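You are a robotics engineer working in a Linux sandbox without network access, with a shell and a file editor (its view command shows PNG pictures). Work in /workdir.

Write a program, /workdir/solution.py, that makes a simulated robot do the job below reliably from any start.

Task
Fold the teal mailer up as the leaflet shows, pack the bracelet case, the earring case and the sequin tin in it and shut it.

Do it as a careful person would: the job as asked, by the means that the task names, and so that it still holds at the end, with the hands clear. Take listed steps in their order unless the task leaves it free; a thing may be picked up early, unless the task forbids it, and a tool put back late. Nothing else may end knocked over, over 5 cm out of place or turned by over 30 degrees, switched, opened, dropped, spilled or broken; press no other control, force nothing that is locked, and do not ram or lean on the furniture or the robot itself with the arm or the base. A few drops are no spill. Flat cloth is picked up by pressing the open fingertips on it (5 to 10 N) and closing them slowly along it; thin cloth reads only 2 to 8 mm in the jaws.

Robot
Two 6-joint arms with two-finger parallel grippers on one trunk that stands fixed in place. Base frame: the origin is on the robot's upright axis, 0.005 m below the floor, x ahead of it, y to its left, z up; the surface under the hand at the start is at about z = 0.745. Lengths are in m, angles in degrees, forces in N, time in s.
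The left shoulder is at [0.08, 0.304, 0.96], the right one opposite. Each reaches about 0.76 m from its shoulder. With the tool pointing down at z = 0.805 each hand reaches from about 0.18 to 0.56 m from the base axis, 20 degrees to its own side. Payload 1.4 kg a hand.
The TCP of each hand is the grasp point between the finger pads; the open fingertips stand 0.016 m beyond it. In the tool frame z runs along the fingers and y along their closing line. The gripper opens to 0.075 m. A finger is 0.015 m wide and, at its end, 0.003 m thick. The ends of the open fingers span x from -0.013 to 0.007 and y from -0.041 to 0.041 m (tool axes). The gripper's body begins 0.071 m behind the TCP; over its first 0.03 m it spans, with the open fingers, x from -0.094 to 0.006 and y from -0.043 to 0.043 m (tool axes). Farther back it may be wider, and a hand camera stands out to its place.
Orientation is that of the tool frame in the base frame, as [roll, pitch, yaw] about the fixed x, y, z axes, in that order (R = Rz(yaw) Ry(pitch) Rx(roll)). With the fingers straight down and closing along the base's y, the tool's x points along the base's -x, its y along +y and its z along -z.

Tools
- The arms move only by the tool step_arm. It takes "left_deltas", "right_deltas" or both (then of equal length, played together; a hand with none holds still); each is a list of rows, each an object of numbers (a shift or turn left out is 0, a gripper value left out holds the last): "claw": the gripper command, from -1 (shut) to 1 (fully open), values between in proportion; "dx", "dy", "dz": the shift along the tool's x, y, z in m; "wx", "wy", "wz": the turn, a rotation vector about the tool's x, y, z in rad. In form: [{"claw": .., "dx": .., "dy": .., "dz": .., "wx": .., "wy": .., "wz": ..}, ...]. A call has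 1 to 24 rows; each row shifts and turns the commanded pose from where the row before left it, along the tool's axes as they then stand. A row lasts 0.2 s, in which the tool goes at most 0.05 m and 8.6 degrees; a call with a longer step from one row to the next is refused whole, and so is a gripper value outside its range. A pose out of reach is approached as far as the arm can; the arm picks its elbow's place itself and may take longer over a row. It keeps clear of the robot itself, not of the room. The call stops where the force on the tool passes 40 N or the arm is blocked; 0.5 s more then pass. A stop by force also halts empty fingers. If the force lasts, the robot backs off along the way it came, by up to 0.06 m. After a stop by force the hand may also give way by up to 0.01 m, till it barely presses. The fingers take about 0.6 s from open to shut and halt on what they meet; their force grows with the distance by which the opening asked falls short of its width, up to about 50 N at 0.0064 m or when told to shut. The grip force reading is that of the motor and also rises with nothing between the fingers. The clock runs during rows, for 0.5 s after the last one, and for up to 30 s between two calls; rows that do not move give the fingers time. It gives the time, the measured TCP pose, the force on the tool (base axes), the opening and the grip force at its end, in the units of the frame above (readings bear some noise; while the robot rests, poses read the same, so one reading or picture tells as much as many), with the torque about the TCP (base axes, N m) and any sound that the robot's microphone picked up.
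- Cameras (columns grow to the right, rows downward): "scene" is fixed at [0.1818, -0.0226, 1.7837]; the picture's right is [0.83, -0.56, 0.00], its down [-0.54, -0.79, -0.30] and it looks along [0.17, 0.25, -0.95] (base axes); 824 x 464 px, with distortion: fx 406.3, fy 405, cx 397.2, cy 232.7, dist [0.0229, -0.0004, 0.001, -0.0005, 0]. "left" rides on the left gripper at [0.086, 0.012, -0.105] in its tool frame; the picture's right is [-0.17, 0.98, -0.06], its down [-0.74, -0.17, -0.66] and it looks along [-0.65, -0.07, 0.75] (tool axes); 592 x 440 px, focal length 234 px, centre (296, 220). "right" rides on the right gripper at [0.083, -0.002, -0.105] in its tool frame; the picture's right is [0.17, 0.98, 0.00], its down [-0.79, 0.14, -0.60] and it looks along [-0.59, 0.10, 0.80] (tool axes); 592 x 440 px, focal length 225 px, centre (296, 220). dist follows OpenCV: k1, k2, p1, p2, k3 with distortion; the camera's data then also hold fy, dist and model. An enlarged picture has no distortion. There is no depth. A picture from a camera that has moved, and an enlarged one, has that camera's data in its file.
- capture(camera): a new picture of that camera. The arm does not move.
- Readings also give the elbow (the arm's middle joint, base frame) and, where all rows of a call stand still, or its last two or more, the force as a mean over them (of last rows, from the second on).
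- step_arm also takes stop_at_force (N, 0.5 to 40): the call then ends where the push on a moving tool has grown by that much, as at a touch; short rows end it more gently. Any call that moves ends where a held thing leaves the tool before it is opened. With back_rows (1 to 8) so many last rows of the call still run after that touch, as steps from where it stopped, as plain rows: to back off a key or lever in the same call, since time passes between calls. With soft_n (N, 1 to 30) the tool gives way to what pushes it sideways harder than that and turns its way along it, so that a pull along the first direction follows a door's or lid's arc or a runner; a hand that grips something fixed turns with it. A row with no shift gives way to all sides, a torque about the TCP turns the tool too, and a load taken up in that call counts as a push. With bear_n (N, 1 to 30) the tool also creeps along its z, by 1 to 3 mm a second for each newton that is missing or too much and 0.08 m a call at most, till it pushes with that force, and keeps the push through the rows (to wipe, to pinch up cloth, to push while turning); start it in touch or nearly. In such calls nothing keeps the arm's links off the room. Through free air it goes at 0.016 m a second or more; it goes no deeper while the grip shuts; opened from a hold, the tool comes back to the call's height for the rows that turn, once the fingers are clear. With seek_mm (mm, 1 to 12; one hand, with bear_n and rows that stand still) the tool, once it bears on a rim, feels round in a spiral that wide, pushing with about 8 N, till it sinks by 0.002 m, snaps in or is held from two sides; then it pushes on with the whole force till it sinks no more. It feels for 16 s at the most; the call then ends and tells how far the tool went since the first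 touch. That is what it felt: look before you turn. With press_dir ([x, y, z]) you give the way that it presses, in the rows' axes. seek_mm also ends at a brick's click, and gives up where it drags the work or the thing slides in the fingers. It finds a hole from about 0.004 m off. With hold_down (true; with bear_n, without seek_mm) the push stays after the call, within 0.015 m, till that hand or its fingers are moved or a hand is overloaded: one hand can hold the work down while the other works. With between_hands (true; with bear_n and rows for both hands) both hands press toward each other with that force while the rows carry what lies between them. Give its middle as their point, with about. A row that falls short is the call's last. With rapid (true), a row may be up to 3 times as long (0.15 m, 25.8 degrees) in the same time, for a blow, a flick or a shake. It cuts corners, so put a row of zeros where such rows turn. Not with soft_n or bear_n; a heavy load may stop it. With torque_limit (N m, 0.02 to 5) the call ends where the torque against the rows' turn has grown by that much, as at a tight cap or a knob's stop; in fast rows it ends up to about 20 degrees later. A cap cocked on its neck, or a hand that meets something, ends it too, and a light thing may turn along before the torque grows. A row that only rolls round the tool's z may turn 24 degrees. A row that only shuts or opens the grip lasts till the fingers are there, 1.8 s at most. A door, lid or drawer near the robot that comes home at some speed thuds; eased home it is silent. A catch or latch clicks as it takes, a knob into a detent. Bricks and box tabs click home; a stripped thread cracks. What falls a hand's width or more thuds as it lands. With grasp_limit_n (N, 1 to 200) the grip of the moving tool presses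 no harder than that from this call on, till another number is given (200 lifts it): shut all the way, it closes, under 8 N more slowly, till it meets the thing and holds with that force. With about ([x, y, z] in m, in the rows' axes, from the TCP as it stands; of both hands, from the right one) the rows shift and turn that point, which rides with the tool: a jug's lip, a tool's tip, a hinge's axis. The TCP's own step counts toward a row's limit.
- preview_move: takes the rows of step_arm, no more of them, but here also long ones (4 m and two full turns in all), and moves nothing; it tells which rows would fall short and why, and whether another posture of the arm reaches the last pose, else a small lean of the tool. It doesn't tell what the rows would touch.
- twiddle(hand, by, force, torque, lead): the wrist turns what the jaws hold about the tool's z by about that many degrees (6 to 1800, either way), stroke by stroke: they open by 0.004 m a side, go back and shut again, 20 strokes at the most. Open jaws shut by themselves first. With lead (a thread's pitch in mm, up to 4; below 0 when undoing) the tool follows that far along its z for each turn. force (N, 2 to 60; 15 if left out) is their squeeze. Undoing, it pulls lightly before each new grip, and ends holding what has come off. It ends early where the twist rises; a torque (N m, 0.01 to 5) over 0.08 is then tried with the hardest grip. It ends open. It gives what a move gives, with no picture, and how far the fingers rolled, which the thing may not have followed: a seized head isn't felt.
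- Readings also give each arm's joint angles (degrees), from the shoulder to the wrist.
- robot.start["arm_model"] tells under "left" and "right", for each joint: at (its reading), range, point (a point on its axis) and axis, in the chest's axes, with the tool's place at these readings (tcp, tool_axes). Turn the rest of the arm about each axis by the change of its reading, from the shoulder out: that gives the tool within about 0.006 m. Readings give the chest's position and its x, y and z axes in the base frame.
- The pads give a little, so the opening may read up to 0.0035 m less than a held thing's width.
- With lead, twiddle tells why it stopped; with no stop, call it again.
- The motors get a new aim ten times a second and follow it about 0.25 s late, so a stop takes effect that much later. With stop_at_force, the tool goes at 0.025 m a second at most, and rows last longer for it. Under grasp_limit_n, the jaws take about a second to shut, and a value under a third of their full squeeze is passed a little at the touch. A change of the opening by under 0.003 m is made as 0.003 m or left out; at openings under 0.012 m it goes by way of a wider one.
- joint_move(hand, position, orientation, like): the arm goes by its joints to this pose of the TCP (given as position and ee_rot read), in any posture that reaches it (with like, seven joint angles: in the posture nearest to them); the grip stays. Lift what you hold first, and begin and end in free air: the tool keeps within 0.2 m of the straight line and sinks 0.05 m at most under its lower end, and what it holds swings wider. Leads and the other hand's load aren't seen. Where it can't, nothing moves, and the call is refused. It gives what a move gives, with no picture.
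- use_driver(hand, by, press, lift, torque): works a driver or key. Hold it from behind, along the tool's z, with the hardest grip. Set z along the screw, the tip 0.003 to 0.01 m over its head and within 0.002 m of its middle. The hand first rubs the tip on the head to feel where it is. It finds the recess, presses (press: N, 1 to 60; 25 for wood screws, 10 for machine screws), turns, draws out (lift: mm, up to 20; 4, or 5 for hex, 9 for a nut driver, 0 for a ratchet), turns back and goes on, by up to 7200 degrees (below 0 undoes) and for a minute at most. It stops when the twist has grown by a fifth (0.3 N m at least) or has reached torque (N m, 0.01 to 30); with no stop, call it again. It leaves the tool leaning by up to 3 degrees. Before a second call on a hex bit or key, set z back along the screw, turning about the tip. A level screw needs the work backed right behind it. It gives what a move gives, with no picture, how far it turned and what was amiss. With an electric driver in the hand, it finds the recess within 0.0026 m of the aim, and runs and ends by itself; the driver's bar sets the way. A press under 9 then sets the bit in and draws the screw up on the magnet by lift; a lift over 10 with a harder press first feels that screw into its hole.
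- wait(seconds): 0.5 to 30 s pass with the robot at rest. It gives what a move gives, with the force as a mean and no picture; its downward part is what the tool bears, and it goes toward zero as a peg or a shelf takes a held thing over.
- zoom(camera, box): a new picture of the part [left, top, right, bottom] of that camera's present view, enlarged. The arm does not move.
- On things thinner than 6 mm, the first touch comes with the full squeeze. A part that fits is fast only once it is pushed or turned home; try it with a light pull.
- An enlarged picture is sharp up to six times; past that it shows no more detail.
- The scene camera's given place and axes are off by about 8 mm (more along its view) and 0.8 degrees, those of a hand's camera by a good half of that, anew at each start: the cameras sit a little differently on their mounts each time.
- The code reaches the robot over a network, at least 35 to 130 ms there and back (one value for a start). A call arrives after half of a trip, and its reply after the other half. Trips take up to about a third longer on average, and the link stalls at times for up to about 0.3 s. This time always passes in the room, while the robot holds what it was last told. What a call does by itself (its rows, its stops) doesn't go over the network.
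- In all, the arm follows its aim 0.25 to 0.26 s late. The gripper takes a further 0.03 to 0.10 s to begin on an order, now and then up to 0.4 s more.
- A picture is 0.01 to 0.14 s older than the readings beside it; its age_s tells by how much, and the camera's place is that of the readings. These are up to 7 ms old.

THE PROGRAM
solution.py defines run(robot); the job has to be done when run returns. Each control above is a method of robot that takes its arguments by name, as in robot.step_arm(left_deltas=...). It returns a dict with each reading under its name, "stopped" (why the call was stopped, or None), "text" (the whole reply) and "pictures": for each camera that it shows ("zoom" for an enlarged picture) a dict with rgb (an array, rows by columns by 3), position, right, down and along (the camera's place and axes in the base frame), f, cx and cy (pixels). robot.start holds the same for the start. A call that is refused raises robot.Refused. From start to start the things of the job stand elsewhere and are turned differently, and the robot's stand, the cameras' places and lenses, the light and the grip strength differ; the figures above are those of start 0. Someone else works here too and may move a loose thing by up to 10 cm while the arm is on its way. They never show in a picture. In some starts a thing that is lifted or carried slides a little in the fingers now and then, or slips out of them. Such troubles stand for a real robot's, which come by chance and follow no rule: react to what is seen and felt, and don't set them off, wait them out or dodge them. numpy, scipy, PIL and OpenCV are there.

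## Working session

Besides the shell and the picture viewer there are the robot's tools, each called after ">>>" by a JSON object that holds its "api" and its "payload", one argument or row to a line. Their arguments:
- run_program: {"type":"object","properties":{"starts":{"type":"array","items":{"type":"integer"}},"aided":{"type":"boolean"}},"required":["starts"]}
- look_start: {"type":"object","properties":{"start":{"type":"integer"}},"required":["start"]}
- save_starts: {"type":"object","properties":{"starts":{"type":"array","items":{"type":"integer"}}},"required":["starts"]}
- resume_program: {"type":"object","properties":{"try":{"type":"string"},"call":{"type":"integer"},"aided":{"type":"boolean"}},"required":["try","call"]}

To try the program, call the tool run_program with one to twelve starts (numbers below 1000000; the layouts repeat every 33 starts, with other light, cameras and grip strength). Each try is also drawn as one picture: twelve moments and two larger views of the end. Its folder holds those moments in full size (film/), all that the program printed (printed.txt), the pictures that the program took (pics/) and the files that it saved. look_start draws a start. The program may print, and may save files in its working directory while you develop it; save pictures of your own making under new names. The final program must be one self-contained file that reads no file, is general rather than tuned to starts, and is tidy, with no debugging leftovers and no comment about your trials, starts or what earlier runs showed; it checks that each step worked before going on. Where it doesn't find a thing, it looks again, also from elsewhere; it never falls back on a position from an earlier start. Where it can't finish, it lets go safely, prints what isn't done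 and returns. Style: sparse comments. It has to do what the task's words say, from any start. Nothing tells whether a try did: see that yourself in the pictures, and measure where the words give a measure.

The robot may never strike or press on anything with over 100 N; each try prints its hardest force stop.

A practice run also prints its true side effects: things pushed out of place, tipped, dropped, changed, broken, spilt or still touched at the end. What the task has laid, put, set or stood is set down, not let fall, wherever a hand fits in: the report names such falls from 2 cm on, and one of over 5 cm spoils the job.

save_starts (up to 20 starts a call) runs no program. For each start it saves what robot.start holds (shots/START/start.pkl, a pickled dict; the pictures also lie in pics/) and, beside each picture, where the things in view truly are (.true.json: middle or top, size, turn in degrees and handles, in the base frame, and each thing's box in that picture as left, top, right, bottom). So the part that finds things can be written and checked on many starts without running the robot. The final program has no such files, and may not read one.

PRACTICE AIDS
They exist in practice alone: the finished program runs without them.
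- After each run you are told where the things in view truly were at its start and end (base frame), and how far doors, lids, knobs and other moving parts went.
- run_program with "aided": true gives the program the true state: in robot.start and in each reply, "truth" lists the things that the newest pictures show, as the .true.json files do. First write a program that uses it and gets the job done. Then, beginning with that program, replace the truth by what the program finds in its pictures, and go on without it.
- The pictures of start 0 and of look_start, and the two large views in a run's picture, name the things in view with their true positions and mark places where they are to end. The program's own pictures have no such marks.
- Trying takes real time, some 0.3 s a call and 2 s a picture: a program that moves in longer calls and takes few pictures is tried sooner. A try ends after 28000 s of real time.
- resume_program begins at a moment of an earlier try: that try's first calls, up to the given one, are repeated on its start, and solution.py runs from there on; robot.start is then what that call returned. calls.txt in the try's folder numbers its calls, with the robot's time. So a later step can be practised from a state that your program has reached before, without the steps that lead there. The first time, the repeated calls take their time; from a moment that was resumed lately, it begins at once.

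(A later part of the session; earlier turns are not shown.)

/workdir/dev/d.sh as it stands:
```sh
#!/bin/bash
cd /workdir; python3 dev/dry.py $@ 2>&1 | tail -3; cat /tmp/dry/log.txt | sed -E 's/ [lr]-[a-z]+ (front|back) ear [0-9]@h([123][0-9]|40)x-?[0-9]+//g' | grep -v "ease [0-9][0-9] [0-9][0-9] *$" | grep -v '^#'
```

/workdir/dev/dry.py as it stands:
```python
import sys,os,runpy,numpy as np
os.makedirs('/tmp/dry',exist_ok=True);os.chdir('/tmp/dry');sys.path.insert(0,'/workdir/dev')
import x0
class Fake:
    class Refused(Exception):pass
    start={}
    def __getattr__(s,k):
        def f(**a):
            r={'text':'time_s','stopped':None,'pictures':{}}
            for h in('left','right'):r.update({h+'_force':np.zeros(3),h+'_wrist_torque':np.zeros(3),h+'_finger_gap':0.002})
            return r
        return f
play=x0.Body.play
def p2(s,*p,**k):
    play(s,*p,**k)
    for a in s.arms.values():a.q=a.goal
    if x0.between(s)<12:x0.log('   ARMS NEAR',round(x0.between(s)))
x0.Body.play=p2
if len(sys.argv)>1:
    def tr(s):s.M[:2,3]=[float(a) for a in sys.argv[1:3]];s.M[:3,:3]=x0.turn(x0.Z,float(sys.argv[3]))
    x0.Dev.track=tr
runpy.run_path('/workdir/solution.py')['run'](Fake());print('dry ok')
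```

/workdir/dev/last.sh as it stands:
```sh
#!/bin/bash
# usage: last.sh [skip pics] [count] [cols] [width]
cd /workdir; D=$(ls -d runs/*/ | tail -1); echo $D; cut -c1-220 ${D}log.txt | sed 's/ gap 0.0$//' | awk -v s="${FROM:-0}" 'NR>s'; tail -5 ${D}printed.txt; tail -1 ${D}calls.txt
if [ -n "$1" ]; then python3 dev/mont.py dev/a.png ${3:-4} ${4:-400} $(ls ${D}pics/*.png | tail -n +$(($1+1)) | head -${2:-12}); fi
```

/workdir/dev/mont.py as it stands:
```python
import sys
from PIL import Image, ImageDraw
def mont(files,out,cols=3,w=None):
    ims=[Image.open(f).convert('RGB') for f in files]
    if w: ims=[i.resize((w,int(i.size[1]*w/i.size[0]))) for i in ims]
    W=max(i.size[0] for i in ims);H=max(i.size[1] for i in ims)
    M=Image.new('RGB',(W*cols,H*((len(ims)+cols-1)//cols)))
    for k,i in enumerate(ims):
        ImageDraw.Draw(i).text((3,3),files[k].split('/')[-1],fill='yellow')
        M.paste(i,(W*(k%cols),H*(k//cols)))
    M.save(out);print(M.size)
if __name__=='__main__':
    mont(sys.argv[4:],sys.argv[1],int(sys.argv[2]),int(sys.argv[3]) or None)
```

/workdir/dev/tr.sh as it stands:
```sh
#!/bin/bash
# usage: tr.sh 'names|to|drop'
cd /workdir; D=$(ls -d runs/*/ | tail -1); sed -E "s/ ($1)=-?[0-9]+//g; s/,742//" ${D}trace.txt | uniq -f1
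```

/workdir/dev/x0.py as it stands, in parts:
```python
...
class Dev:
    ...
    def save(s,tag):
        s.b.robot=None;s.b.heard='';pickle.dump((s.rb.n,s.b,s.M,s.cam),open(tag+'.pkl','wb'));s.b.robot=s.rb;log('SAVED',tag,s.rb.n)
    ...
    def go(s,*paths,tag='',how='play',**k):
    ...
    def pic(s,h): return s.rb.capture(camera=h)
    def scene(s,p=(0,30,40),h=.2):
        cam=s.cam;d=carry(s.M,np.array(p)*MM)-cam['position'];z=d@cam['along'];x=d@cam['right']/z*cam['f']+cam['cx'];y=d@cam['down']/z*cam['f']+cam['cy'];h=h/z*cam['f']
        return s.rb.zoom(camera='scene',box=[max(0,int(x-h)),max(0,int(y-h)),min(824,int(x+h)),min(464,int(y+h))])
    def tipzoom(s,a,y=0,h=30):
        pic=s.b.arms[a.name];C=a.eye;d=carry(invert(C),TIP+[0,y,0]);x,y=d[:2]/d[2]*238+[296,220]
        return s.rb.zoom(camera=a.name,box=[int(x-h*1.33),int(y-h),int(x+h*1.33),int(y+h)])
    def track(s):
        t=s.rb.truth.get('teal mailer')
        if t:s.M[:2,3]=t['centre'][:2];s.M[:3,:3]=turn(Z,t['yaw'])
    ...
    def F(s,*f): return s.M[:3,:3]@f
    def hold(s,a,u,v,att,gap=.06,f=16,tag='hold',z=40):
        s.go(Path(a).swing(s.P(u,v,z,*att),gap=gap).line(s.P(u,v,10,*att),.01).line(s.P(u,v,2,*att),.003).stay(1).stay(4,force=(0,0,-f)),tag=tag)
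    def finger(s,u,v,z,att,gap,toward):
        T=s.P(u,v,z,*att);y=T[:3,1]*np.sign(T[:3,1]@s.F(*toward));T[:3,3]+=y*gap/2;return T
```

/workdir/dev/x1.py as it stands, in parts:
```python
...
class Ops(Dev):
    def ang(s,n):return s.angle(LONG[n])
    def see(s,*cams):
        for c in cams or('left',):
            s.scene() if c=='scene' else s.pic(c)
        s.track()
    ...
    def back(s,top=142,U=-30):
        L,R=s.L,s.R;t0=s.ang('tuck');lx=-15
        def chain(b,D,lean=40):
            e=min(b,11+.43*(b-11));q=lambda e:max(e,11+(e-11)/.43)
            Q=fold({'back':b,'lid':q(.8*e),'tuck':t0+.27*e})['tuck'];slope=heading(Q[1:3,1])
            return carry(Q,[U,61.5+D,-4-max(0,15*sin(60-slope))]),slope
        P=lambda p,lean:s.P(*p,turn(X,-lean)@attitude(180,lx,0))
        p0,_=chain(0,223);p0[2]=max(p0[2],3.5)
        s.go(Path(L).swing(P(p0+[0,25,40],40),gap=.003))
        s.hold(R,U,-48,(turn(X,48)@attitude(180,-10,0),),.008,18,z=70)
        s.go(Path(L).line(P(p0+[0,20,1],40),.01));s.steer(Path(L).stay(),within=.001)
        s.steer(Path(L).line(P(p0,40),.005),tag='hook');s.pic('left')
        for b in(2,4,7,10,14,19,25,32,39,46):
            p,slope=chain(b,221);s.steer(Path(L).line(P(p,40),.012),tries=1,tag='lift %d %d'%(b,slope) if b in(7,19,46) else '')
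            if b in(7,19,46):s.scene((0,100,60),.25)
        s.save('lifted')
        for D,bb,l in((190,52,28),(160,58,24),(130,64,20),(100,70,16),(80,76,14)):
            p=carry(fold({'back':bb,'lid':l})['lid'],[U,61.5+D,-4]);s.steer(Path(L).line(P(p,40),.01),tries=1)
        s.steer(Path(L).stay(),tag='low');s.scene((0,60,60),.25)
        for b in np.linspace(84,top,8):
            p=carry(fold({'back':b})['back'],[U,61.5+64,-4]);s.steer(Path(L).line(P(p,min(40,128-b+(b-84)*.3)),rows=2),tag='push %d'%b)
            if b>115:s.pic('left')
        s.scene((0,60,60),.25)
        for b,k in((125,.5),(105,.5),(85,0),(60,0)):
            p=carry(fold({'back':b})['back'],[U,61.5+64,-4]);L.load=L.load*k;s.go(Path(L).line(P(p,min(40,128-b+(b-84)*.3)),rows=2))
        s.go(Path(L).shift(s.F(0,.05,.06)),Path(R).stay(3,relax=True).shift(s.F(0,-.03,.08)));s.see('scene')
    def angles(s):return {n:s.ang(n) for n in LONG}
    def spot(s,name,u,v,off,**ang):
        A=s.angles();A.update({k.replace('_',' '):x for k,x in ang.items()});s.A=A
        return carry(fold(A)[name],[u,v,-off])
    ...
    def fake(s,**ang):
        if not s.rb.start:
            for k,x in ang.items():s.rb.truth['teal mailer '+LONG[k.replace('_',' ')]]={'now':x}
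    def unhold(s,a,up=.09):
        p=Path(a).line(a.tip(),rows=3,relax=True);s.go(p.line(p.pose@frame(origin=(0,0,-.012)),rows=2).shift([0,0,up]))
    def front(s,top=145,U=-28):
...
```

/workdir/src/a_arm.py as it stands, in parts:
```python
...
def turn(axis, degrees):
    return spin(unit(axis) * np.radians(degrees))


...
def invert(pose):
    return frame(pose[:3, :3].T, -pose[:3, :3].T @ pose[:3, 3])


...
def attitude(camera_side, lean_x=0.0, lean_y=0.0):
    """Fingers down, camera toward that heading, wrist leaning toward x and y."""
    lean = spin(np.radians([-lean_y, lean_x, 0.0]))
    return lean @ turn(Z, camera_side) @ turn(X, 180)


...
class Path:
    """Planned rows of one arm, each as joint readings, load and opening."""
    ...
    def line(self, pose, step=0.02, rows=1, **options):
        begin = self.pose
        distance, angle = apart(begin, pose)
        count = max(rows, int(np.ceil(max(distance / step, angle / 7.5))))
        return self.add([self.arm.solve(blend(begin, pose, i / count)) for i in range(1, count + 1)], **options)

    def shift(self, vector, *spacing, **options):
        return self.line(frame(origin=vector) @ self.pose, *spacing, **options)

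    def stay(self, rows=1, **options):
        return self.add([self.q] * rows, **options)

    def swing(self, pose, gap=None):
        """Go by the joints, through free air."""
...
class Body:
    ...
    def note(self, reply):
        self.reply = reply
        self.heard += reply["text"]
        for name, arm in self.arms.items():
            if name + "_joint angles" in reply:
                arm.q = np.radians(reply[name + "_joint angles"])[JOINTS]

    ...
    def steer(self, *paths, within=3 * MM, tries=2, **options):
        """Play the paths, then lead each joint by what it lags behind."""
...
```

```bash
cd /workdir
python3 - <<'E'
import re
s=open('/workdir/dev/x1.py').read()
a=s.index("        for b in np.linspace(84,top,8):");b=s.index("    def angles(s)")
s=s[:a]+'''        s.back2(U)
    def back2(s,U=-30,f=22):
        L,R=s.L,s.R
        P=lambda b:s.P(*s.spot('back',U,61.5+np.interp(b,[84,110],[62,50]),np.interp(b,[100,150],[4,1.5]),back=b),turn(X,-np.interp(b,[88,140],[40,12]))@attitude(180,-15,0))
        for b in np.linspace(84,139,7):s.steer(Path(L).line(P(b),rows=2),tries=1+(b>135),tag='push %d'%b if b>125 else '')
        s.pic('left');s.save('pushed')
        s.go(Path(L).line(P(150),rows=6,force=s.F(0,-f*.3,-f)),tag='press');s.pic('left')
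        for i in range(3):
            if s.ang('back')>153:break
            s.go(Path(L).line(P(154),rows=10),tag='press');s.pic('left')
        s.scene((0,0,60),.25)
        s.go(Path(L).line(P(146),rows=5,force=s.F(0,-1,-3)))
        p=Path(L)
        for b in(135,120,108,98,90,83,76,68):p.line(P(b),rows=3,relax=True)
        s.go(p);s.go(Path(L).shift(s.F(0,.05,.06)));s.go(Path(R).stay(3,relax=True).shift(s.F(0,-.03,.08)));s.fake(back=90);s.see('scene')
'''+s[b:]
open('/workdir/dev/x1.py','w').write(s)
E
cat runs/039_start12/solution.py runs/040_start12/solution.py runs/044_start12/solution.py
cat > solution.py <<'E'
import sys;sys.path.insert(0,'/workdir/dev')
from x1 import *
def run(robot):
    s=d=Ops(robot,'038_start12/moved.pkl');L,R,F=d.L,d.R,d.F
    d.see('scene');d.fake(front=34,tuck=17,left_inner=30,right_inner=11)
    d.back();d.save('back')
E
dev/d.sh | head
```

```text
import sys;sys.path.insert(0,'/workdir/dev')
from x1 import *
def run(robot):
    d=Ops(robot,'038_start12/moved.pkl');L,R,F=d.L,d.R,d.F
    d.fake(front=34,tuck=17,left_inner=32,right_inner=11)
    if robot.start:d.rb.truth['teal mailer tuck flap']={'now':17}
    d.back();d.fake(back=72,lid=7);d.save('back')
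    d.go(Path(L).swing(d.P(-60,170,270,180,-10,10)).swing(d.P(-60,10,270,180,-10,0)))
    d.front();d.save('front')
    d.go(Path(R).swing(PARK['right']))
    d.move(.40,.11,-90);d.save('moved')
import sys;sys.path.insert(0,'/workdir/dev')
from x1 import *
def run(robot):
    d=Ops(robot,'039_start12/back.pkl');L,R,F=d.L,d.R,d.F
    d.fake(front=26,tuck=17,left_inner=32,right_inner=11,back=72,lid=5)
    d.go(Path(L).swing(d.P(-60,170,270,180,-10,10)).swing(d.P(-60,10,270,180,-10,0)))
    d.front();d.save('front')
    d.go(Path(R).swing(PARK['right']))
    d.move(.40,.11,-90);d.save('moved')
    d.go(Path(L).swing(d.P(-170,-80,150,180,-25,0)))
    d.go(Path(R).swing(d.P(95,-3,150,0,28,0),gap=.064))
    d.hold(R,76,-3,(0,28,0),.064,22,z=60)
    d.ear('left','front');d.save('ear1')
    d.ear('left','back');d.save('ear2')
import sys;sys.path.insert(0,'/workdir/dev')
from x1 import *
def run(robot):
    d=Ops(robot,'040_start12/moved.pkl');L,R,F=d.L,d.R,d.F
    d.fake(front=74,tuck=17,left_inner=32,right_inner=11,back=70,lid=5)
    d.holdat('left',135)
    d.go(Path(R).swing(d.P(190,0,150,270,25,0)));d.see('right')
    d.ear('right','back');d.ear('right','front');d.unhold(L)
    d.holdat('right',135);d.save('ears1')
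    d.ear('left','back');d.ear('left','front');d.unhold(R);d.save('ears2')
    d.holdat('right',45,.06,v=-2)
    d.side0('left');d.save('side0')
    d.side1('left');d.unhold(R,.1);d.see('right');d.save('side1')
    d.press_ears('right');d.save('pressed')
    d.side2('left');d.save('side2')
dry ok
SAVED lifted 155
   ARMS NEAR 9
SAVED pushed 170
   ARMS NEAR 1
   ARMS NEAR -1
   ARMS NEAR -1
   ARMS NEAR -1
   ARMS NEAR 3
SAVED back 184
```

>>> {"api": "resume_program", "payload": {
  "try": "038_start12",
  "call": 134,
  "aided": true
}}

```text
start 12: the program ran to its end; ended at 266 s after 52 calls; force stops 0; side effects: mailer is still touched; mailer left inner is still touched; mailer front is still touched; picture: runs/048_start12/film.png
truly, at the start (base frame, m): teal mailer middle [0.4, 0.095, 0.742], turned -98.0 degrees; bracelet case middle [0.498, -0.207, 0.758], turned 96.0 degrees; teal mailer inside top [0.404, 0.094, 0.744], turned -98.0 degrees; earring case middle [0.388, -0.193, 0.758], turned 134.0 degrees; sequin tin middle [0.317, -0.218, 0.758], turned -92.0 degrees; teal mailer front wall middle [0.308, 0.107, 0.742], turned to 0.0 degrees (shut 90.0, open 0.0); teal mailer left front ear middle [0.326, 0.228, 0.742], turned to -0.0 degrees (shut 90.0, open 0.0); teal mailer right front ear middle [0.293, -0.014, 0.742], turned to -0.0 degrees (shut 90.0, open 0.0); teal mailer left outer wall middle [0.418, 0.223, 0.742], turned to 0.0 degrees (shut 90.0, open 0.0); teal mailer right outer wall middle [0.383, -0.034, 0.742], turned to 0.0 degrees (shut 90.0, open 0.0); teal mailer back wall middle [0.492, 0.082, 0.742], turned to -0.0 degrees (shut 90.0, open 0.0); teal mailer left wall top middle [0.422, 0.258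, 0.742], turned to 0.0 degrees (shut 90.0, open 0.0); teal mailer right wall top middle [0.378, -0.069, 0.742], turned to 0.0 degrees (shut 90.0, open 0.0); teal mailer right inner wall middle [0.373, -0.103, 0.742], turned to 0.0 degrees (shut 90.0, open 0.0); order board middle [0.418, -0.208, 0.745], turned -89.0 degrees; teal mailer left inner wall middle [0.427, 0.292, 0.742], turned to 0.0 degrees (shut 90.0, open 0.0)
truly, at the end (base frame, m): teal mailer middle [0.376, 0.162, 0.805], turned 5.0 degrees; bracelet case middle [0.498, -0.207, 0.758], turned 96.0 degrees; teal mailer inside top [0.376, 0.166, 0.806], turned 5.0 degrees; sequin tin middle [0.317, -0.218, 0.758], turned -92.0 degrees; teal mailer front wall middle [0.385, 0.073, 0.822], turned to 26.4 degrees (shut 90.0, open 0.0); teal mailer lid middle [0.361, 0.345, 0.797], turned to -0.1 degrees (shut 90.0, open 0.0); teal mailer left front ear middle [0.263, 0.064, 0.829], turned to -0.0 degrees (shut 90.0, open 0.0); teal mailer left lid wing middle [0.251, 0.337, 0.804], turned to 0.2 degrees (shut 90.0, open 0.0); teal mailer back wall middle [0.368, 0.255, 0.801], turned to -0.7 degrees (shut 90.0, open 0.0); teal mailer tuck flap middle [0.354, 0.432, 0.799], turned to 12.7 degrees (shut 90.0, open 0.0); teal mailer left outer wall middle [0.247, 0.151, 0.806], turned to -13.2 degrees (shut 90.0, open 0.0); teal mailer left back ear middle [0.247, 0.243, 0.809], turned to 0.0 degrees (shut 90.0, open 0.0); teal mailer left wall top middle [0.213, 0.148, 0.8], turned to -6.1 degrees (shut 90.0, open 0.0); teal mailer right front ear middle [0.506, 0.084, 0.814], turned to 0.3 degrees (shut 90.0, open 0.0); teal mailer right lid wing middle [0.47, 0.356, 0.79], turned to 0.2 degrees (shut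 90.0, open 0.0); teal mailer right outer wall middle [0.506, 0.173, 0.797], turned to 0.5 degrees (shut 90.0, open 0.0)
truly, parts that move: teal mailer front wall turns from 90 (shut) to 0 (open) degrees: 0 at the start, 0 to 34.3 on the way, 26.4 at the end; teal mailer left front ear turns from 90 (shut) to 0 (open) degrees: -0 at the start, -0 to -0 on the way, -0 at the end; teal mailer right front ear turns from 90 (shut) to 0 (open) degrees: -0 at the start, -0 to 0.3 on the way, 0.3 at the end; teal mailer left outer wall turns from 90 (shut) to 0 (open) degrees: 0 at the start, -13.3 to 0.1 on the way, -13.2 at the end; teal mailer right outer wall turns from 90 (shut) to 0 (open) degrees: 0 at the start, 0 to 0.5 on the way, 0.5 at the end; teal mailer back wall turns from 90 (shut) to 0 (open) degrees: -0 at the start, -0.7 to 0.3 on the way, -0.7 at the end; teal mailer left wall top turns from 90 (shut) to 0 (open) degrees: 0 at the start, -6.1 to 0.7 on the way, -6.1 at the end; teal mailer right wall top turns from 90 (shut) to 0 (open) degrees: 0 at the start, 0 to 0.2 on the way, 0.2 at the end
```

```bash
cd /workdir; dev/last.sh 5 8 4 400; dev/tr.sh 'Li|Ri|Lt|Rbe' | tail -18
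```

```text
runs/048_start12/
  #135 381,198,742 y5 F=34 Li=32 Lt=1 Ri=11
#138 hold r at-30,-48,2 err-1,1,-1 F-2,-4,22 g 6.8 0.0
#143 hook l at-30,284,3 err3,17,-0 F-1,12,4 g 2.6 1.6
  #144 381,199,742 y5 F=26 Li=32 Lt=1
#147 lift 7 14 l at-30,282,29 err7,13,-18 F-2,13,1 g 3.2 4.9
  #148 383,196,742 y5 F=26 Li=32 Lt=1 T=8
#151 lift 19 35 l at-30,261,96 err3,2,3 F2,2,-1 g 2.2 0.0
  #152 383,196,742 y5 F=26 Li=32 Lt=1 T=13
#156 lift 46 86 l at-30,132,201 err-2,0,-0 F1,2,1 g 2.2 0.0
  #157 383,196,742 y5 F=26 Li=32 Lt=1
SAVED lifted 157
#163 low l at-30,81,78 err-0,0,-2 F1,0,2 g 2.2 0.2
  #164 383,196,742 y5 F=26 Li=32 Lt=1
#170 push 129 l at-30,31,40 err3,0,2 F-2,1,1 g 2.2 0.1
#171 push 139 l at-30,25,34 err-0,-1,0 F-3,2,0 g 2.2 0.0
  #172 383,196,742 y5 F=26 Li=32 Lt=1
SAVED pushed 172
#173 press l at-30,19,26 err-38,-2,-23 F0,1,3 g 2.2 0.4
  #174 383,196,742 y5 F=26 Li=32 Lt=1
#175 press l at-30,17,23 err-38,0,-20 F2,3,8 g 2.4 0.3
  #176 383,196,742 y5 F=26 Li=32 Lt=1
#177 press l at-30,17,23 err-38,0,-20 F1,2,7 g 2.4 0.2
  #178 383,196,742 y5 F=26 Li=32 Lt=1
#179 press l at-30,17,23 err-38,0,-20 F1,3,8 g 2.2 0.6
  #180 383,196,742 y5 F=26 Li=32 Lt=1
  #181 383,196,742 y5 F=26 Li=32 Lt=1
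  #186 376,162,805 y5 t4 B=-1 F=26 Lo=-13 Lt=-6 T=13
SAVED back 186
186 266.3 s zoom
(1600, 594)
#135 381,198 y5 F=34
#136 381,198 y5 T=17
#137 381,198 y5 F=30 T=17
#138 381,199 y5 F=27 T=17
#139 381,199 y5 F=26 T=7
#141 381,199 y5 F=26 T=3
#142 381,199 y5 F=26
#146 383,196 y5 F=26 T=1
#147 383,196 y5 F=26 T=8
#149 383,196 y5 F=26 T=13
#155 383,196 y5 F=26
#183 384,197 y5 F=26
#184 384,197 y5 F=26 T=13
#185 376,162,805 y5 t4 B=-1 F=26 Lo=-13 T=13
```

```bash
cd /workdir; sed -i 's/P(p0+\[0,25,40\],40)/P(p0+[0,36,40],40)/; s/P(p0+\[0,20,1\],40)/P(p0+[0,32,1],40)/' dev/x1.py
cat > solution.py <<'E'
import sys;sys.path.insert(0,'/workdir/dev')
from x1 import *
def run(robot):
    s=d=Ops(robot,'038_start12/moved.pkl');L,R,F=d.L,d.R,d.F
    d.fake(front=34,tuck=17,left_inner=30,right_inner=11);d.rb.truth['teal mailer tuck flap']={'now':17}
    d.back();d.save('back')
E
dev/d.sh | head -1
```

```text
dry ok
```

>>> {"api": "resume_program", "payload": {
  "try": "038_start12",
  "call": 134,
  "aided": true
}}

```text
start 12: the program ran to its end; ended at 262 s after 48 calls; force stops 0; side effects: mailer is still touched; mailer left inner is still touched; picture: runs/049_start12/film.png
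truly, at the start (base frame, m): teal mailer middle [0.4, 0.095, 0.742], turned -98.0 degrees; bracelet case middle [0.498, -0.207, 0.758], turned 96.0 degrees; teal mailer inside top [0.404, 0.094, 0.744], turned -98.0 degrees; earring case middle [0.388, -0.193, 0.758], turned 134.0 degrees; sequin tin middle [0.317, -0.218, 0.758], turned -92.0 degrees; teal mailer front wall middle [0.308, 0.107, 0.742], turned to 0.0 degrees (shut 90.0, open 0.0); teal mailer left front ear middle [0.326, 0.228, 0.742], turned to -0.0 degrees (shut 90.0, open 0.0); teal mailer right front ear middle [0.293, -0.014, 0.742], turned to -0.0 degrees (shut 90.0, open 0.0); teal mailer left outer wall middle [0.418, 0.223, 0.742], turned to 0.0 degrees (shut 90.0, open 0.0); teal mailer right outer wall middle [0.383, -0.034, 0.742], turned to 0.0 degrees (shut 90.0, open 0.0); teal mailer back wall middle [0.492, 0.082, 0.742], turned to -0.0 degrees (shut 90.0, open 0.0); teal mailer left wall top middle [0.422, 0.258, 0.742], turned to 0.0 degrees (shut 90.0, open 0.0); teal mailer right wall top middle [0.378, -0.069, 0.742], turned to 0.0 degrees (shut 90.0, open 0.0); teal mailer right inner wall middle [0.373, -0.103, 0.742], turned to 0.0 degrees (shut 90.0, open 0.0); order board middle [0.418, -0.208, 0.745], turned -89.0 degrees; teal mailer left inner wall middle [0.427, 0.292, 0.742], turned to 0.0 degrees (shut 90.0, open 0.0)
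truly, at the end (base frame, m): teal mailer middle [0.373, 0.164, 0.804], turned 5.0 degrees; bracelet case middle [0.498, -0.207, 0.758], turned 96.0 degrees; teal mailer inside top [0.373, 0.168, 0.806], turned 5.0 degrees; sequin tin middle [0.317, -0.218, 0.758], turned -92.0 degrees; teal mailer front wall middle [0.382, 0.075, 0.819], turned to 26.4 degrees (shut 90.0, open 0.0); teal mailer left front ear middle [0.26, 0.065, 0.827], turned to -0.0 degrees (shut 90.0, open 0.0); teal mailer left outer wall middle [0.244, 0.152, 0.806], turned to -13.6 degrees (shut 90.0, open 0.0); teal mailer lid middle [0.374, 0.24, 0.926], turned to -7.3 degrees (shut 90.0, open 0.0); teal mailer back wall middle [0.369, 0.227, 0.836], turned to 87.6 degrees (shut 90.0, open 0.0); teal mailer left back ear middle [0.251, 0.233, 0.841], turned to -37.4 degrees (shut 90.0, open 0.0); teal mailer left lid wing middle [0.264, 0.23, 0.934], turned to 0.2 degrees (shut 90.0, open 0.0); teal mailer left wall top middle [0.21, 0.149, 0.799], turned to -5.8 degrees (shut 90.0, open 0.0); teal mailer right front ear middle [0.504, 0.088, 0.811], turned to 1.3 degrees (shut 90.0, open 0.0); teal mailer right outer wall middle [0.502, 0.176, 0.796], turned to 0.6 degrees (shut 90.0, open 0.0); teal mailer tuck flap middle [0.379, 0.249, 1.012], turned to 14.3 degrees (shut 90.0, open 0.0); teal mailer right back ear middle [0.483, 0.255, 0.825], turned to -37.4 degrees (shut 90.0, open 0.0)
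truly, parts that move: teal mailer front wall turns from 90 (shut) to 0 (open) degrees: 0 at the start, 0 to 34.3 on the way, 26.4 at the end; teal mailer left front ear turns from 90 (shut) to 0 (open) degrees: -0 at the start, -0 to -0 on the way, -0 at the end; teal mailer right front ear turns from 90 (shut) to 0 (open) degrees: -0 at the start, -0 to 1.3 on the way, 1.3 at the end; teal mailer left outer wall turns from 90 (shut) to 0 (open) degrees: 0 at the start, -13.7 to 1.8 on the way, -13.6 at the end; teal mailer right outer wall turns from 90 (shut) to 0 (open) degrees: 0 at the start, 0 to 1.7 on the way, 0.6 at the end; teal mailer back wall turns from 90 (shut) to 0 (open) degrees: -0 at the start, -0 to 160.2 on the way, 87.6 at the end; teal mailer left wall top turns from 90 (shut) to 0 (open) degrees: 0 at the start, -5.8 to 0.7 on the way, -5.8 at the end; teal mailer right wall top turns from 90 (shut) to 0 (open) degrees: 0 at the start, 0 to 0.2 on the way, 0.2 at the end
```

```bash
cd /workdir; dev/last.sh 5 8 4 400; dev/tr.sh 'Li|Ri|Lt|Rbe' | tail -18
```

```text
runs/049_start12/
#137 hold r at-30,-48,2 err0,1,-0 F-3,-4,22 g 6.8 0.1
#142 hook l at-30,287,3 err2,12,-0 F-2,6,2 g 2.0 0.1
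  #143 381,199,742 y5 F=26 Li=32 Lt=1 T=17
#146 lift 7 31 l at-30,279,44 err3,1,-2 F2,10,-1 g 2.0 0.1
  #147 381,199,742 y5 F=26 L=6 Lt=1 T=44
#150 lift 19 52 l at-30,252,109 err-1,-4,1 F3,4,-2 g 2.2 0.1
  #151 381,199,748 y5 t6 B=12 F=26 L=11 Lo=1 Lt=1 Ro=1 T=29
#155 lift 46 103 l at-30,121,201 err-5,-2,-0 F0,2,0 g 2.2 0.1
  #156 381,199,743 y5 B=63 F=26 L=12 Lo=1 Lt=1 Ro=1 T=26
SAVED lifted 156
#162 low l at-30,81,78 err0,1,-3 F-2,2,2 g 2.2 0.1
  #163 381,199,742 y5 B=79 F=25 L=7 Lo=1 Lt=1 T=20
#169 push 129 l at-30,31,40 err0,9,-3 F-4,4,2 g 2.0 0.0
#171 push 139 l at-30,25,34 err-0,8,-1 F-3,7,6 g 1.8 0.1
  #172 381,199,742 y5 B=137 F=25 L=5 Lbe=-5 Lt=1 T=20
SAVED pushed 172
#173 press l at-30,19,26 err-2,5,-2 F-1,13,24 g 1.6 0.0
  #174 381,199,742 y5 B=150 F=25 L=-8 Lbe=-35 Lt=1 Rbe=-35 T=16
#175 press l at-30,17,23 err-2,3,-7 F3,12,21 g 1.6 0.1
  #176 381,199,742 y5 B=160 F=25 L=-23 Lbe=-75 Lt=1 Rbe=-75 T=12
  #177 381,199,742 y5 B=160 F=25 L=-23 Lbe=-75 Lt=1 Rbe=-75 T=12
  #182 373,164,805 y5 t4 B=88 F=26 L=-7 Lbe=-37 Lo=-14 Lt=-6 Rfe=1 Ro=1 T=14
SAVED back 182
182 262.1 s zoom
(1600, 594)
#159 381,199 y5 B=69 F=25 L=11 Lo=1 T=20
#160 381,199 y5 B=72 F=25 L=10 Lo=1 T=20
#161 381,199 y5 B=79 F=25 L=8 Lo=1 T=20
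#162 381,199 y5 B=79 F=25 L=7 Lo=1 T=20
#164 381,199 y5 B=87 F=25 L=5 Lo=1 T=20
#165 381,199 y5 B=97 F=25 L=5 Lo=1 T=20
#166 381,199 y5 B=107 F=25 L=5 Lo=1 T=20
#167 381,199 y5 B=121 F=25 L=5 Lo=1 T=20
#168 381,199 y5 B=119 F=25 L=5 Lo=1 T=20
#169 381,199 y5 B=127 F=25 L=5 T=20
#170 381,199 y5 B=136 F=25 L=5 Lbe=-3 T=20
#171 381,199 y5 B=137 F=25 L=5 Lbe=-5 T=20
#173 381,199 y5 B=149 F=25 L=-8 Lbe=-34 T=16
#174 381,199 y5 B=150 F=25 L=-8 Lbe=-35 T=16
#175 381,199 y5 B=160 F=25 L=-23 Lbe=-75 T=12
#178 381,199 y5 B=152 F=25 L=-12 Lbe=-56 T=13
#179 381,199 y5 B=89 F=25 L=-7 Lbe=-37 T=14
#181 373,164,805 y5 t4 B=88 F=26 L=-7 Lbe=-37 Lo=-14 Rfe=1 Ro=1 T=14
```

```bash
cd /workdir
cat > solution.py <<'E'
import sys;sys.path.insert(0,'/workdir/dev')
from x1 import *
def run(robot):
    s=d=Ops(robot,'049_start12/back.pkl');L,R,F=d.L,d.R,d.F
    d.pic('right');d.tipzoom(R,0,30);d.pic('left')
    log((invert(s.M)@R.tip())[:3,3]*1e3,robot.start['text'])
    for g in(.015,.03,.05):
        s.go(Path(R).stay(3,gap=g),tag='open');d.tipzoom(R,0,50)
E
```

```text
(no output)
```

>>> {"api": "resume_program", "payload": {
  "try": "049_start12",
  "call": 182,
  "aided": true
}}

```text
start 12: the program ran to its end; ended at 267 s after 9 calls; force stops 0; side effects: mailer is still touched; mailer left inner is still touched; picture: runs/050_start12/film.png
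truly, at the start (base frame, m): teal mailer middle [0.4, 0.095, 0.742], turned -98.0 degrees; bracelet case middle [0.498, -0.207, 0.758], turned 96.0 degrees; teal mailer inside top [0.404, 0.094, 0.744], turned -98.0 degrees; earring case middle [0.388, -0.193, 0.758], turned 134.0 degrees; sequin tin middle [0.317, -0.218, 0.758], turned -92.0 degrees; teal mailer front wall middle [0.308, 0.107, 0.742], turned to 0.0 degrees (shut 90.0, open 0.0); teal mailer left front ear middle [0.326, 0.228, 0.742], turned to -0.0 degrees (shut 90.0, open 0.0); teal mailer right front ear middle [0.293, -0.014, 0.742], turned to -0.0 degrees (shut 90.0, open 0.0); teal mailer left outer wall middle [0.418, 0.223, 0.742], turned to 0.0 degrees (shut 90.0, open 0.0); teal mailer right outer wall middle [0.383, -0.034, 0.742], turned to 0.0 degrees (shut 90.0, open 0.0); teal mailer back wall middle [0.492, 0.082, 0.742], turned to -0.0 degrees (shut 90.0, open 0.0); teal mailer left wall top middle [0.422, 0.258, 0.742], turned to 0.0 degrees (shut 90.0, open 0.0); teal mailer right wall top middle [0.378, -0.069, 0.742], turned to 0.0 degrees (shut 90.0, open 0.0); teal mailer right inner wall middle [0.373, -0.103, 0.742], turned to 0.0 degrees (shut 90.0, open 0.0); order board middle [0.418, -0.208, 0.745], turned -89.0 degrees; teal mailer left inner wall middle [0.427, 0.292, 0.742], turned to 0.0 degrees (shut 90.0, open 0.0)
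truly, at the end (base frame, m): teal mailer middle [0.375, 0.147, 0.788], turned 5.0 degrees; bracelet case middle [0.498, -0.207, 0.758], turned 96.0 degrees; teal mailer inside top [0.374, 0.151, 0.789], turned 5.0 degrees; sequin tin middle [0.317, -0.218, 0.758], turned -92.0 degrees; teal mailer front wall middle [0.383, 0.058, 0.802], turned to 26.8 degrees (shut 90.0, open 0.0); teal mailer left front ear middle [0.261, 0.049, 0.811], turned to -0.0 degrees (shut 90.0, open 0.0); teal mailer back wall middle [0.372, 0.211, 0.819], turned to 85.2 degrees (shut 90.0, open 0.0); teal mailer left outer wall middle [0.245, 0.137, 0.793], turned to -7.9 degrees (shut 90.0, open 0.0); teal mailer lid middle [0.378, 0.227, 0.909], turned to -7.4 degrees (shut 90.0, open 0.0); teal mailer left wall top middle [0.211, 0.134, 0.791], turned to -4.8 degrees (shut 90.0, open 0.0); teal mailer left lid wing middle [0.268, 0.218, 0.918], turned to 0.2 degrees (shut 90.0, open 0.0); teal mailer left back ear middle [0.254, 0.218, 0.825], turned to -37.4 degrees (shut 90.0, open 0.0); teal mailer right front ear middle [0.504, 0.069, 0.792], turned to 1.2 degrees (shut 90.0, open 0.0); teal mailer right outer wall middle [0.504, 0.157, 0.778], turned to 0.3 degrees (shut 90.0, open 0.0); teal mailer tuck flap middle [0.384, 0.239, 0.995], turned to 14.3 degrees (shut 90.0, open 0.0); teal mailer left inner wall middle [0.177, 0.131, 0.793], turned to 11.6 degrees (shut 90.0, open 0.0)
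truly, parts that move: teal mailer front wall turns from 90 (shut) to 0 (open) degrees: 0 at the start, 0 to 34.3 on the way, 26.8 at the end; teal mailer left front ear turns from 90 (shut) to 0 (open) degrees: -0 at the start, -0 to -0 on the way, -0 at the end; teal mailer right front ear turns from 90 (shut) to 0 (open) degrees: -0 at the start, -0 to 1.3 on the way, 1.2 at the end; teal mailer left outer wall turns from 90 (shut) to 0 (open) degrees: 0 at the start, -13.7 to 1.8 on the way, -7.9 at the end; teal mailer right outer wall turns from 90 (shut) to 0 (open) degrees: 0 at the start, 0 to 1.7 on the way, 0.3 at the end; teal mailer back wall turns from 90 (shut) to 0 (open) degrees: -0 at the start, -0 to 160.2 on the way, 85.2 at the end; teal mailer left wall top turns from 90 (shut) to 0 (open) degrees: 0 at the start, -5.9 to 0.7 on the way, -4.8 at the end; teal mailer right wall top turns from 90 (shut) to 0 (open) degrees: 0 at the start, 0 to 0.2 on the way, 0.2 at the end
```

```bash
cd /workdir; dev/last.sh 0 6 3 500
```

```text
runs/050_start12/
  #183 373,164,804 y5 t4 B=88 F=26 L=-7 Lbe=-37 Lo=-14 Lt=-6 Rfe=1 Ro=1 T=14
  #184 373,164,804 y5 t4 B=88 F=26 L=-7 Lbe=-37 Lo=-14 Lt=-6 Rfe=1 Ro=1 T=14
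  #185 373,164,804 y5 t4 B=88 F=26 L=-7 Lbe=-37 Lo=-14 Lt=-6 Rfe=1 Ro=1 T=14
[-23.3 -46.4  73.8] 2.35 times; it has an f, cx and cy of its own
#186 open r at-19,-45,82 err-4,-3,-10 F2,2,-3 g 14.8 0.0
  #187 374,160,801 y5 t4 B=87 F=26 L=-7 Lbe=-37 Lo=-12 Lt=-6 Rfe=1 T=14
#188 open r at-19,-45,82 err-5,-4,-10 F1,1,-2 g 30.0 0.5
  #189 374,154,795 y5 t4 B=86 F=27 L=-7 Lbe=-37 Lo=-10 Lt=-5 Rfe=1 T=14
#190 open r at-19,-45,82 err-5,-4,-10 F1,2,-3 g 50.0 0.2
  #191 375,147,788 y5 t4 B=85 F=27 L=-7 Lbe=-37 Lo=-8 Lt=-5 Rfe=1 T=14
191 266.5 s zoom
(1500, 742)
```

View /workdir/dev/a.png

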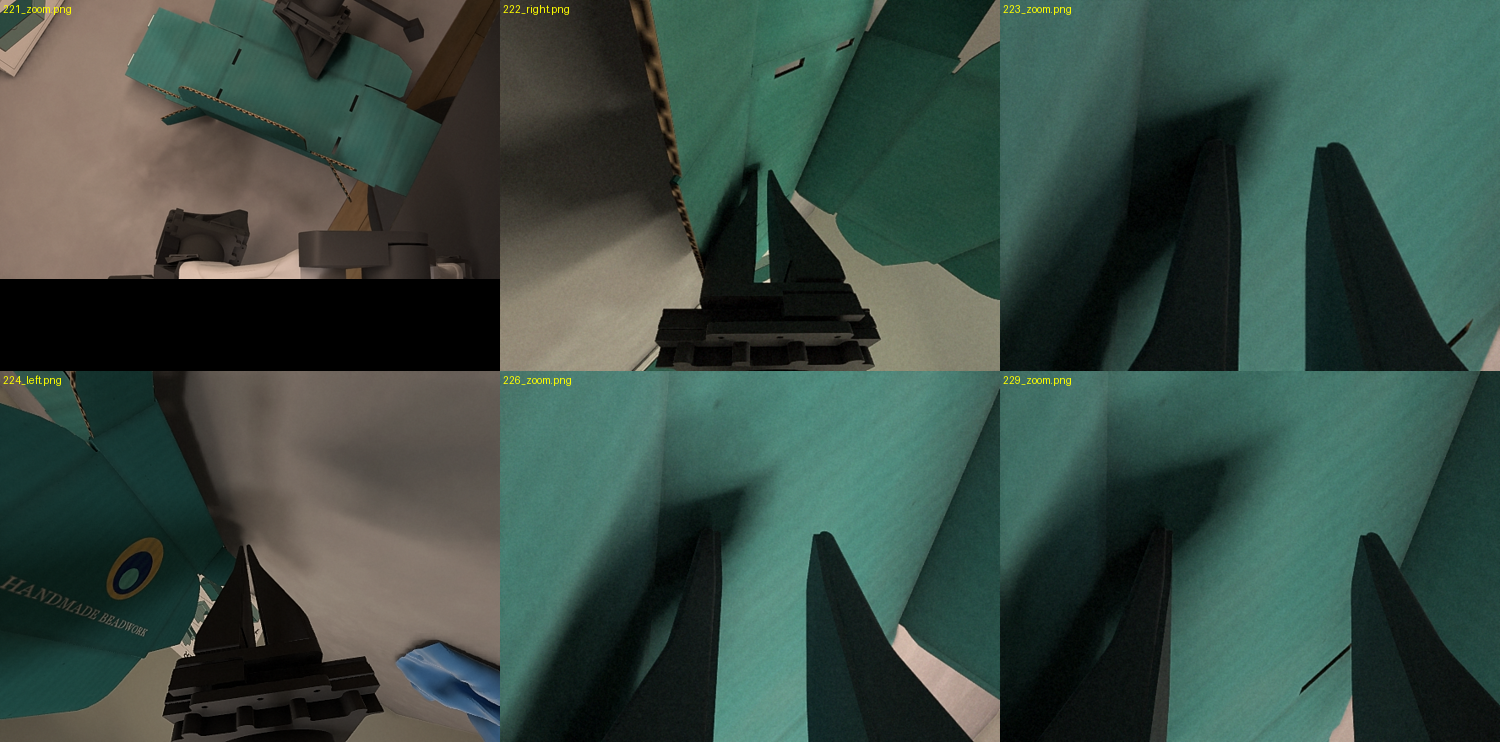

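```bash
cd /workdir
cat > solution.py <<'E'
import sys;sys.path.insert(0,'/workdir/dev')
from x1 import *
def run(robot):
    s=d=Ops(robot,'038_start12/moved.pkl');L,R,F=d.L,d.R,d.F
    s.go(Path(L).swing(s.P(-30,90,120,turn(X,-30)@attitude(180,-10,0)),gap=.003));s.pic('left')
    def test(lean,lx,gap,f,wait=0):
        att=(turn(X,lean)@attitude(180,lx,0),);P=lambda z:s.finger(-30,-40,z,att,gap,(0,1,0))
        s.go(Path(R).swing(P(40),gap=gap).line(P(14),.01));s.steer(Path(R).stay(),within=.002)
        s.go(Path(R).line(P(3),.003).stay(1).stay(4,force=(0,0,-f)),tag=f'lean {lean} {lx} f {f}')
        if wait:s.b.note(s.rb.wait(seconds=wait))
        s.go(Path(R).line(R.tip(),rows=3,relax=True).shift([0,0,.02],.005));t=s.rb.truth.get('teal mailer')
        if not t:return
        if t['centre'][2]>.744:
            log('STUCK',t['centre'])
            s.go(Path(R).line(P(3),.004));s.track()
            s.hold(L,-30,35,(turn(X,-30)@attitude(180,-10,0),),.003,10,tag='')
            for i in range(3):s.go(Path(R).shift([0,0,.012],.004),tag='pull');log(s.rb.truth['teal mailer']['centre'],s.rb.truth['teal mailer']['tilt'])
            s.unhold(L)
            if s.rb.truth['teal mailer']['centre'][2]>.744:raise SystemExit
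        s.track()
    for f in(8,12,16):test(48,-10,.008,f,20)
    for f in(20,30):test(0,-10,.02,f,10);test(0,-28,.02,f,10)
    for f in(14,20,26):test(25,-10,.008,f,10)
    for f in(18,22,26):test(48,-10,.008,f,20)
E
dev/d.sh | head -5
```

```text
  File "a_arm", line 256, in swing
  File "a_arm", line 179, in solve
x0.OutOfReach: the right hand cannot reach [0.354, 0.165, 0.781]
```

>>> {"api": "resume_program", "payload": {
  "try": "038_start12",
  "call": 134,
  "aided": true
}}

```text
start 12: the program crashed; ended at 293 s after 19 calls; force stops 0; side effects: none; picture: runs/051_start12/film.png
truly, at the start (base frame, m): teal mailer middle [0.4, 0.095, 0.742], turned -98.0 degrees; bracelet case middle [0.498, -0.207, 0.758], turned 96.0 degrees; teal mailer inside top [0.404, 0.094, 0.744], turned -98.0 degrees; earring case middle [0.388, -0.193, 0.758], turned 134.0 degrees; sequin tin middle [0.317, -0.218, 0.758], turned -92.0 degrees; teal mailer front wall middle [0.308, 0.107, 0.742], turned to 0.0 degrees (shut 90.0, open 0.0); teal mailer left front ear middle [0.326, 0.228, 0.742], turned to -0.0 degrees (shut 90.0, open 0.0); teal mailer right front ear middle [0.293, -0.014, 0.742], turned to -0.0 degrees (shut 90.0, open 0.0); teal mailer left outer wall middle [0.418, 0.223, 0.742], turned to 0.0 degrees (shut 90.0, open 0.0); teal mailer right outer wall middle [0.383, -0.034, 0.742], turned to 0.0 degrees (shut 90.0, open 0.0); teal mailer back wall middle [0.492, 0.082, 0.742], turned to -0.0 degrees (shut 90.0, open 0.0); teal mailer left wall top middle [0.422, 0.258, 0.742], turned to 0.0 degrees (shut 90.0, open 0.0); teal mailer right wall top middle [0.378, -0.069, 0.742], turned to 0.0 degrees (shut 90.0,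 open 0.0); teal mailer right inner wall middle [0.373, -0.103, 0.742], turned to 0.0 degrees (shut 90.0, open 0.0); order board middle [0.418, -0.208, 0.745], turned -89.0 degrees; teal mailer left inner wall middle [0.427, 0.292, 0.742], turned to 0.0 degrees (shut 90.0, open 0.0)
truly, at the end (base frame, m): teal mailer middle [0.38, 0.199, 0.742], turned 5.0 degrees; bracelet case middle [0.498, -0.207, 0.758], turned 96.0 degrees; teal mailer inside top [0.38, 0.203, 0.744], turned 5.0 degrees; earring case middle [0.388, -0.193, 0.758], turned 134.0 degrees; sequin tin middle [0.317, -0.218, 0.758], turned -92.0 degrees; teal mailer front wall middle [0.388, 0.112, 0.759], turned to 31.7 degrees (shut 90.0, open 0.0); teal mailer left front ear middle [0.266, 0.101, 0.758], turned to -0.0 degrees (shut 90.0, open 0.0); teal mailer left outer wall middle [0.251, 0.187, 0.742], turned to 0.0 degrees (shut 90.0, open 0.0); teal mailer back wall middle [0.372, 0.292, 0.742], turned to 0.0 degrees (shut 90.0, open 0.0); teal mailer left wall top middle [0.216, 0.184, 0.742], turned to 0.7 degrees (shut 90.0, open 0.0); teal mailer left back ear middle [0.25, 0.279, 0.742], turned to 0.0 degrees (shut 90.0, open 0.0); teal mailer lid middle [0.364, 0.383, 0.742], turned to -0.0 degrees (shut 90.0, open 0.0); teal mailer right front ear middle [0.51, 0.123, 0.758], turned to -0.0 degrees (shut 90.0, open 0.0); teal mailer left inner wall middle [0.187, 0.182, 0.759], turned to 31.9 degrees (shut 90.0, open 0.0); teal mailer right outer wall middle [0.51, 0.211, 0.742], turned to 0.0 degrees (shut 90.0, open 0.0); teal mailer left lid wing middle [0.253, 0.374, 0.742], turned to 0.2 degrees (shut 90.0, open 0.0)
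truly, parts that move: teal mailer front wall turns from 90 (shut) to 0 (open) degrees: 0 at the start, 0 to 34.3 on the way, 31.7 at the end; teal mailer left front ear turns from 90 (shut) to 0 (open) degrees: -0 at the start, -0 to -0 on the way, -0 at the end; teal mailer right front ear turns from 90 (shut) to 0 (open) degrees: -0 at the start, -0 to -0 on the way, -0 at the end; teal mailer left outer wall turns from 90 (shut) to 0 (open) degrees: 0 at the start, 0 to 0 on the way, 0 at the end; teal mailer right outer wall turns from 90 (shut) to 0 (open) degrees: 0 at the start, 0 to 0 on the way, 0 at the end; teal mailer back wall turns from 90 (shut) to 0 (open) degrees: -0 at the start, -0 to -0 on the way, 0 at the end; teal mailer left wall top turns from 90 (shut) to 0 (open) degrees: 0 at the start, 0 to 0.7 on the way, 0.7 at the end; teal mailer right wall top turns from 90 (shut) to 0 (open) degrees: 0 at the start, 0 to 0.2 on the way, 0.2 at the end
Traceback (most recent call last):
  File "solution.py", line 22, in run
    for f in(20,30):test(0,-10,.02,f,10);test(0,-28,.02,f,10)
                    ~~~~^^^^^^^^^^^^^^^^
  File "solution.py", line 8, in test
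    s.go(Path(R).swing(P(40),gap=gap).line(P(14),.01));s.steer(Path(R).stay(),within=.002)
         ~~~~~~~~~~~~~^^^^^^^^^^^^^^^
  File "a_arm", line 256, in swing
  File "a_arm", line 179, in solve
x0.OutOfReach: the right hand cannot reach [0.353, 0.166, 0.781]
```

```bash
cd /workdir; dev/last.sh
```

```text
runs/051_start12/
  #136 381,198,742 y5 F=34 Li=32 Lt=1 T=17
#139 lean 48 -10 f 8 r at-30,-37,6 err1,1,-0 F-1,-2,10 g 7.4 0.1
#145 lean 48 -10 f 12 r at-30,-37,6 err-0,-0,-2 F-1,-3,14 g 7.0 0.0
#151 lean 48 -10 f 16 r at-30,-37,6 err-1,-1,-3 F-3,-3,18 g 6.8 0.1
    s.go(Path(R).swing(P(40),gap=gap).line(P(14),.01));s.steer(Path(R).stay(),within=.002)
         ~~~~~~~~~~~~~^^^^^^^^^^^^^^^
  File "a_arm", line 256, in swing
  File "a_arm", line 179, in solve
x0.OutOfReach: the right hand cannot reach [0.353, 0.166, 0.781]
153 292.5 s step_arm
```

```bash
cd /workdir; python3 - <<'E'
s=open('solution.py').read()
a=s.index("    for f in(8,12,16)")
s=s[:a]+'''    for f in(18,22,26):test(48,-10,.008,f,20)
    for f in(14,20,26):test(30,-15,.008,f,10)
    s.go(Path(R).swing(s.P(-30,-80,120,turn(X,40)@attitude(180,-10,0))))
    for f,lx,ly in((22,-10,0),(32,-10,0),(22,-25,0),(32,-25,0),(20,-10,12),(26,-10,12),(32,-10,12)):
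        s.hold(L,0,30,(180,lx,ly),.02,f,tag=f'{f} {lx} {ly}');s.b.note(s.rb.wait(seconds=10))
        s.go(Path(L).line(L.tip(),rows=3,relax=True).shift([0,0,.02],.005));t=s.rb.truth.get('teal mailer')
        if t and t['centre'][2]>.744:log('STUCK');break
'''
open('solution.py','w').write(s)
E
dev/d.sh | head -5
```

```text
dry ok
```

>>> {"api": "resume_program", "payload": {
  "try": "038_start12",
  "call": 134,
  "aided": true
}}

```text
start 12: the program ran to its end; ended at 316 s after 30 calls; force stops 0; side effects: mailer is still touched; mailer left inner is still touched; picture: runs/052_start12/film.png
truly, at the start (base frame, m): teal mailer middle [0.4, 0.095, 0.742], turned -98.0 degrees; bracelet case middle [0.498, -0.207, 0.758], turned 96.0 degrees; teal mailer inside top [0.404, 0.094, 0.744], turned -98.0 degrees; earring case middle [0.388, -0.193, 0.758], turned 134.0 degrees; sequin tin middle [0.317, -0.218, 0.758], turned -92.0 degrees; teal mailer front wall middle [0.308, 0.107, 0.742], turned to 0.0 degrees (shut 90.0, open 0.0); teal mailer left front ear middle [0.326, 0.228, 0.742], turned to -0.0 degrees (shut 90.0, open 0.0); teal mailer right front ear middle [0.293, -0.014, 0.742], turned to -0.0 degrees (shut 90.0, open 0.0); teal mailer left outer wall middle [0.418, 0.223, 0.742], turned to 0.0 degrees (shut 90.0, open 0.0); teal mailer right outer wall middle [0.383, -0.034, 0.742], turned to 0.0 degrees (shut 90.0, open 0.0); teal mailer back wall middle [0.492, 0.082, 0.742], turned to -0.0 degrees (shut 90.0, open 0.0); teal mailer left wall top middle [0.422, 0.258, 0.742], turned to 0.0 degrees (shut 90.0, open 0.0); teal mailer right wall top middle [0.378, -0.069, 0.742], turned to 0.0 degrees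 (shut 90.0, open 0.0); teal mailer right inner wall middle [0.373, -0.103, 0.742], turned to 0.0 degrees (shut 90.0, open 0.0); order board middle [0.418, -0.208, 0.745], turned -89.0 degrees; teal mailer left inner wall middle [0.427, 0.292, 0.742], turned to 0.0 degrees (shut 90.0, open 0.0)
truly, at the end (base frame, m): teal mailer middle [0.366, 0.178, 0.757], turned 3.0 degrees; bracelet case middle [0.498, -0.207, 0.758], turned 96.0 degrees; teal mailer inside top [0.366, 0.182, 0.758], turned 3.0 degrees; earring case middle [0.388, -0.193, 0.758], turned 134.0 degrees; sequin tin middle [0.317, -0.218, 0.758], turned -92.0 degrees; teal mailer front wall middle [0.372, 0.089, 0.771], turned to 26.9 degrees (shut 90.0, open 0.0); teal mailer left front ear middle [0.25, 0.084, 0.781], turned to -0.1 degrees (shut 90.0, open 0.0); teal mailer left outer wall middle [0.237, 0.172, 0.766], turned to -4.3 degrees (shut 90.0, open 0.0); teal mailer back wall middle [0.362, 0.271, 0.756], turned to -0.5 degrees (shut 90.0, open 0.0); teal mailer left back ear middle [0.24, 0.264, 0.767], turned to 0.0 degrees (shut 90.0, open 0.0); teal mailer left wall top middle [0.202, 0.17, 0.766], turned to -1.0 degrees (shut 90.0, open 0.0); teal mailer right front ear middle [0.494, 0.096, 0.76], turned to 1.0 degrees (shut 90.0, open 0.0); teal mailer right outer wall middle [0.496, 0.184, 0.745], turned to 0.7 degrees (shut 90.0, open 0.0); teal mailer left inner wall middle [0.171, 0.169, 0.78], turned to 26.6 degrees (shut 90.0, open 0.0); teal mailer lid middle [0.357, 0.362, 0.755], turned to 0.1 degrees (shut 90.0, open 0.0); teal mailer left lid wing middle [0.248, 0.358, 0.765], turned to 0.2 degrees (shut 90.0, open 0.0)
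truly, parts that move: teal mailer front wall turns from 90 (shut) to 0 (open) degrees: 0 at the start, 0 to 34.3 on the way, 26.9 at the end; teal mailer left front ear turns from 90 (shut) to 0 (open) degrees: -0 at the start, -0.1 to -0 on the way, -0.1 at the end; teal mailer right front ear turns from 90 (shut) to 0 (open) degrees: -0 at the start, -0 to 1.2 on the way, 1 at the end; teal mailer left outer wall turns from 90 (shut) to 0 (open) degrees: 0 at the start, -4.3 to 1 on the way, -4.3 at the end; teal mailer right outer wall turns from 90 (shut) to 0 (open) degrees: 0 at the start, 0 to 3.2 on the way, 0.7 at the end; teal mailer back wall turns from 90 (shut) to 0 (open) degrees: -0 at the start, -0.8 to 6.9 on the way, -0.5 at the end; teal mailer left wall top turns from 90 (shut) to 0 (open) degrees: 0 at the start, -1 to 0.7 on the way, -1 at the end; teal mailer right wall top turns from 90 (shut) to 0 (open) degrees: 0 at the start, 0 to 0.2 on the way, 0.2 at the end
```

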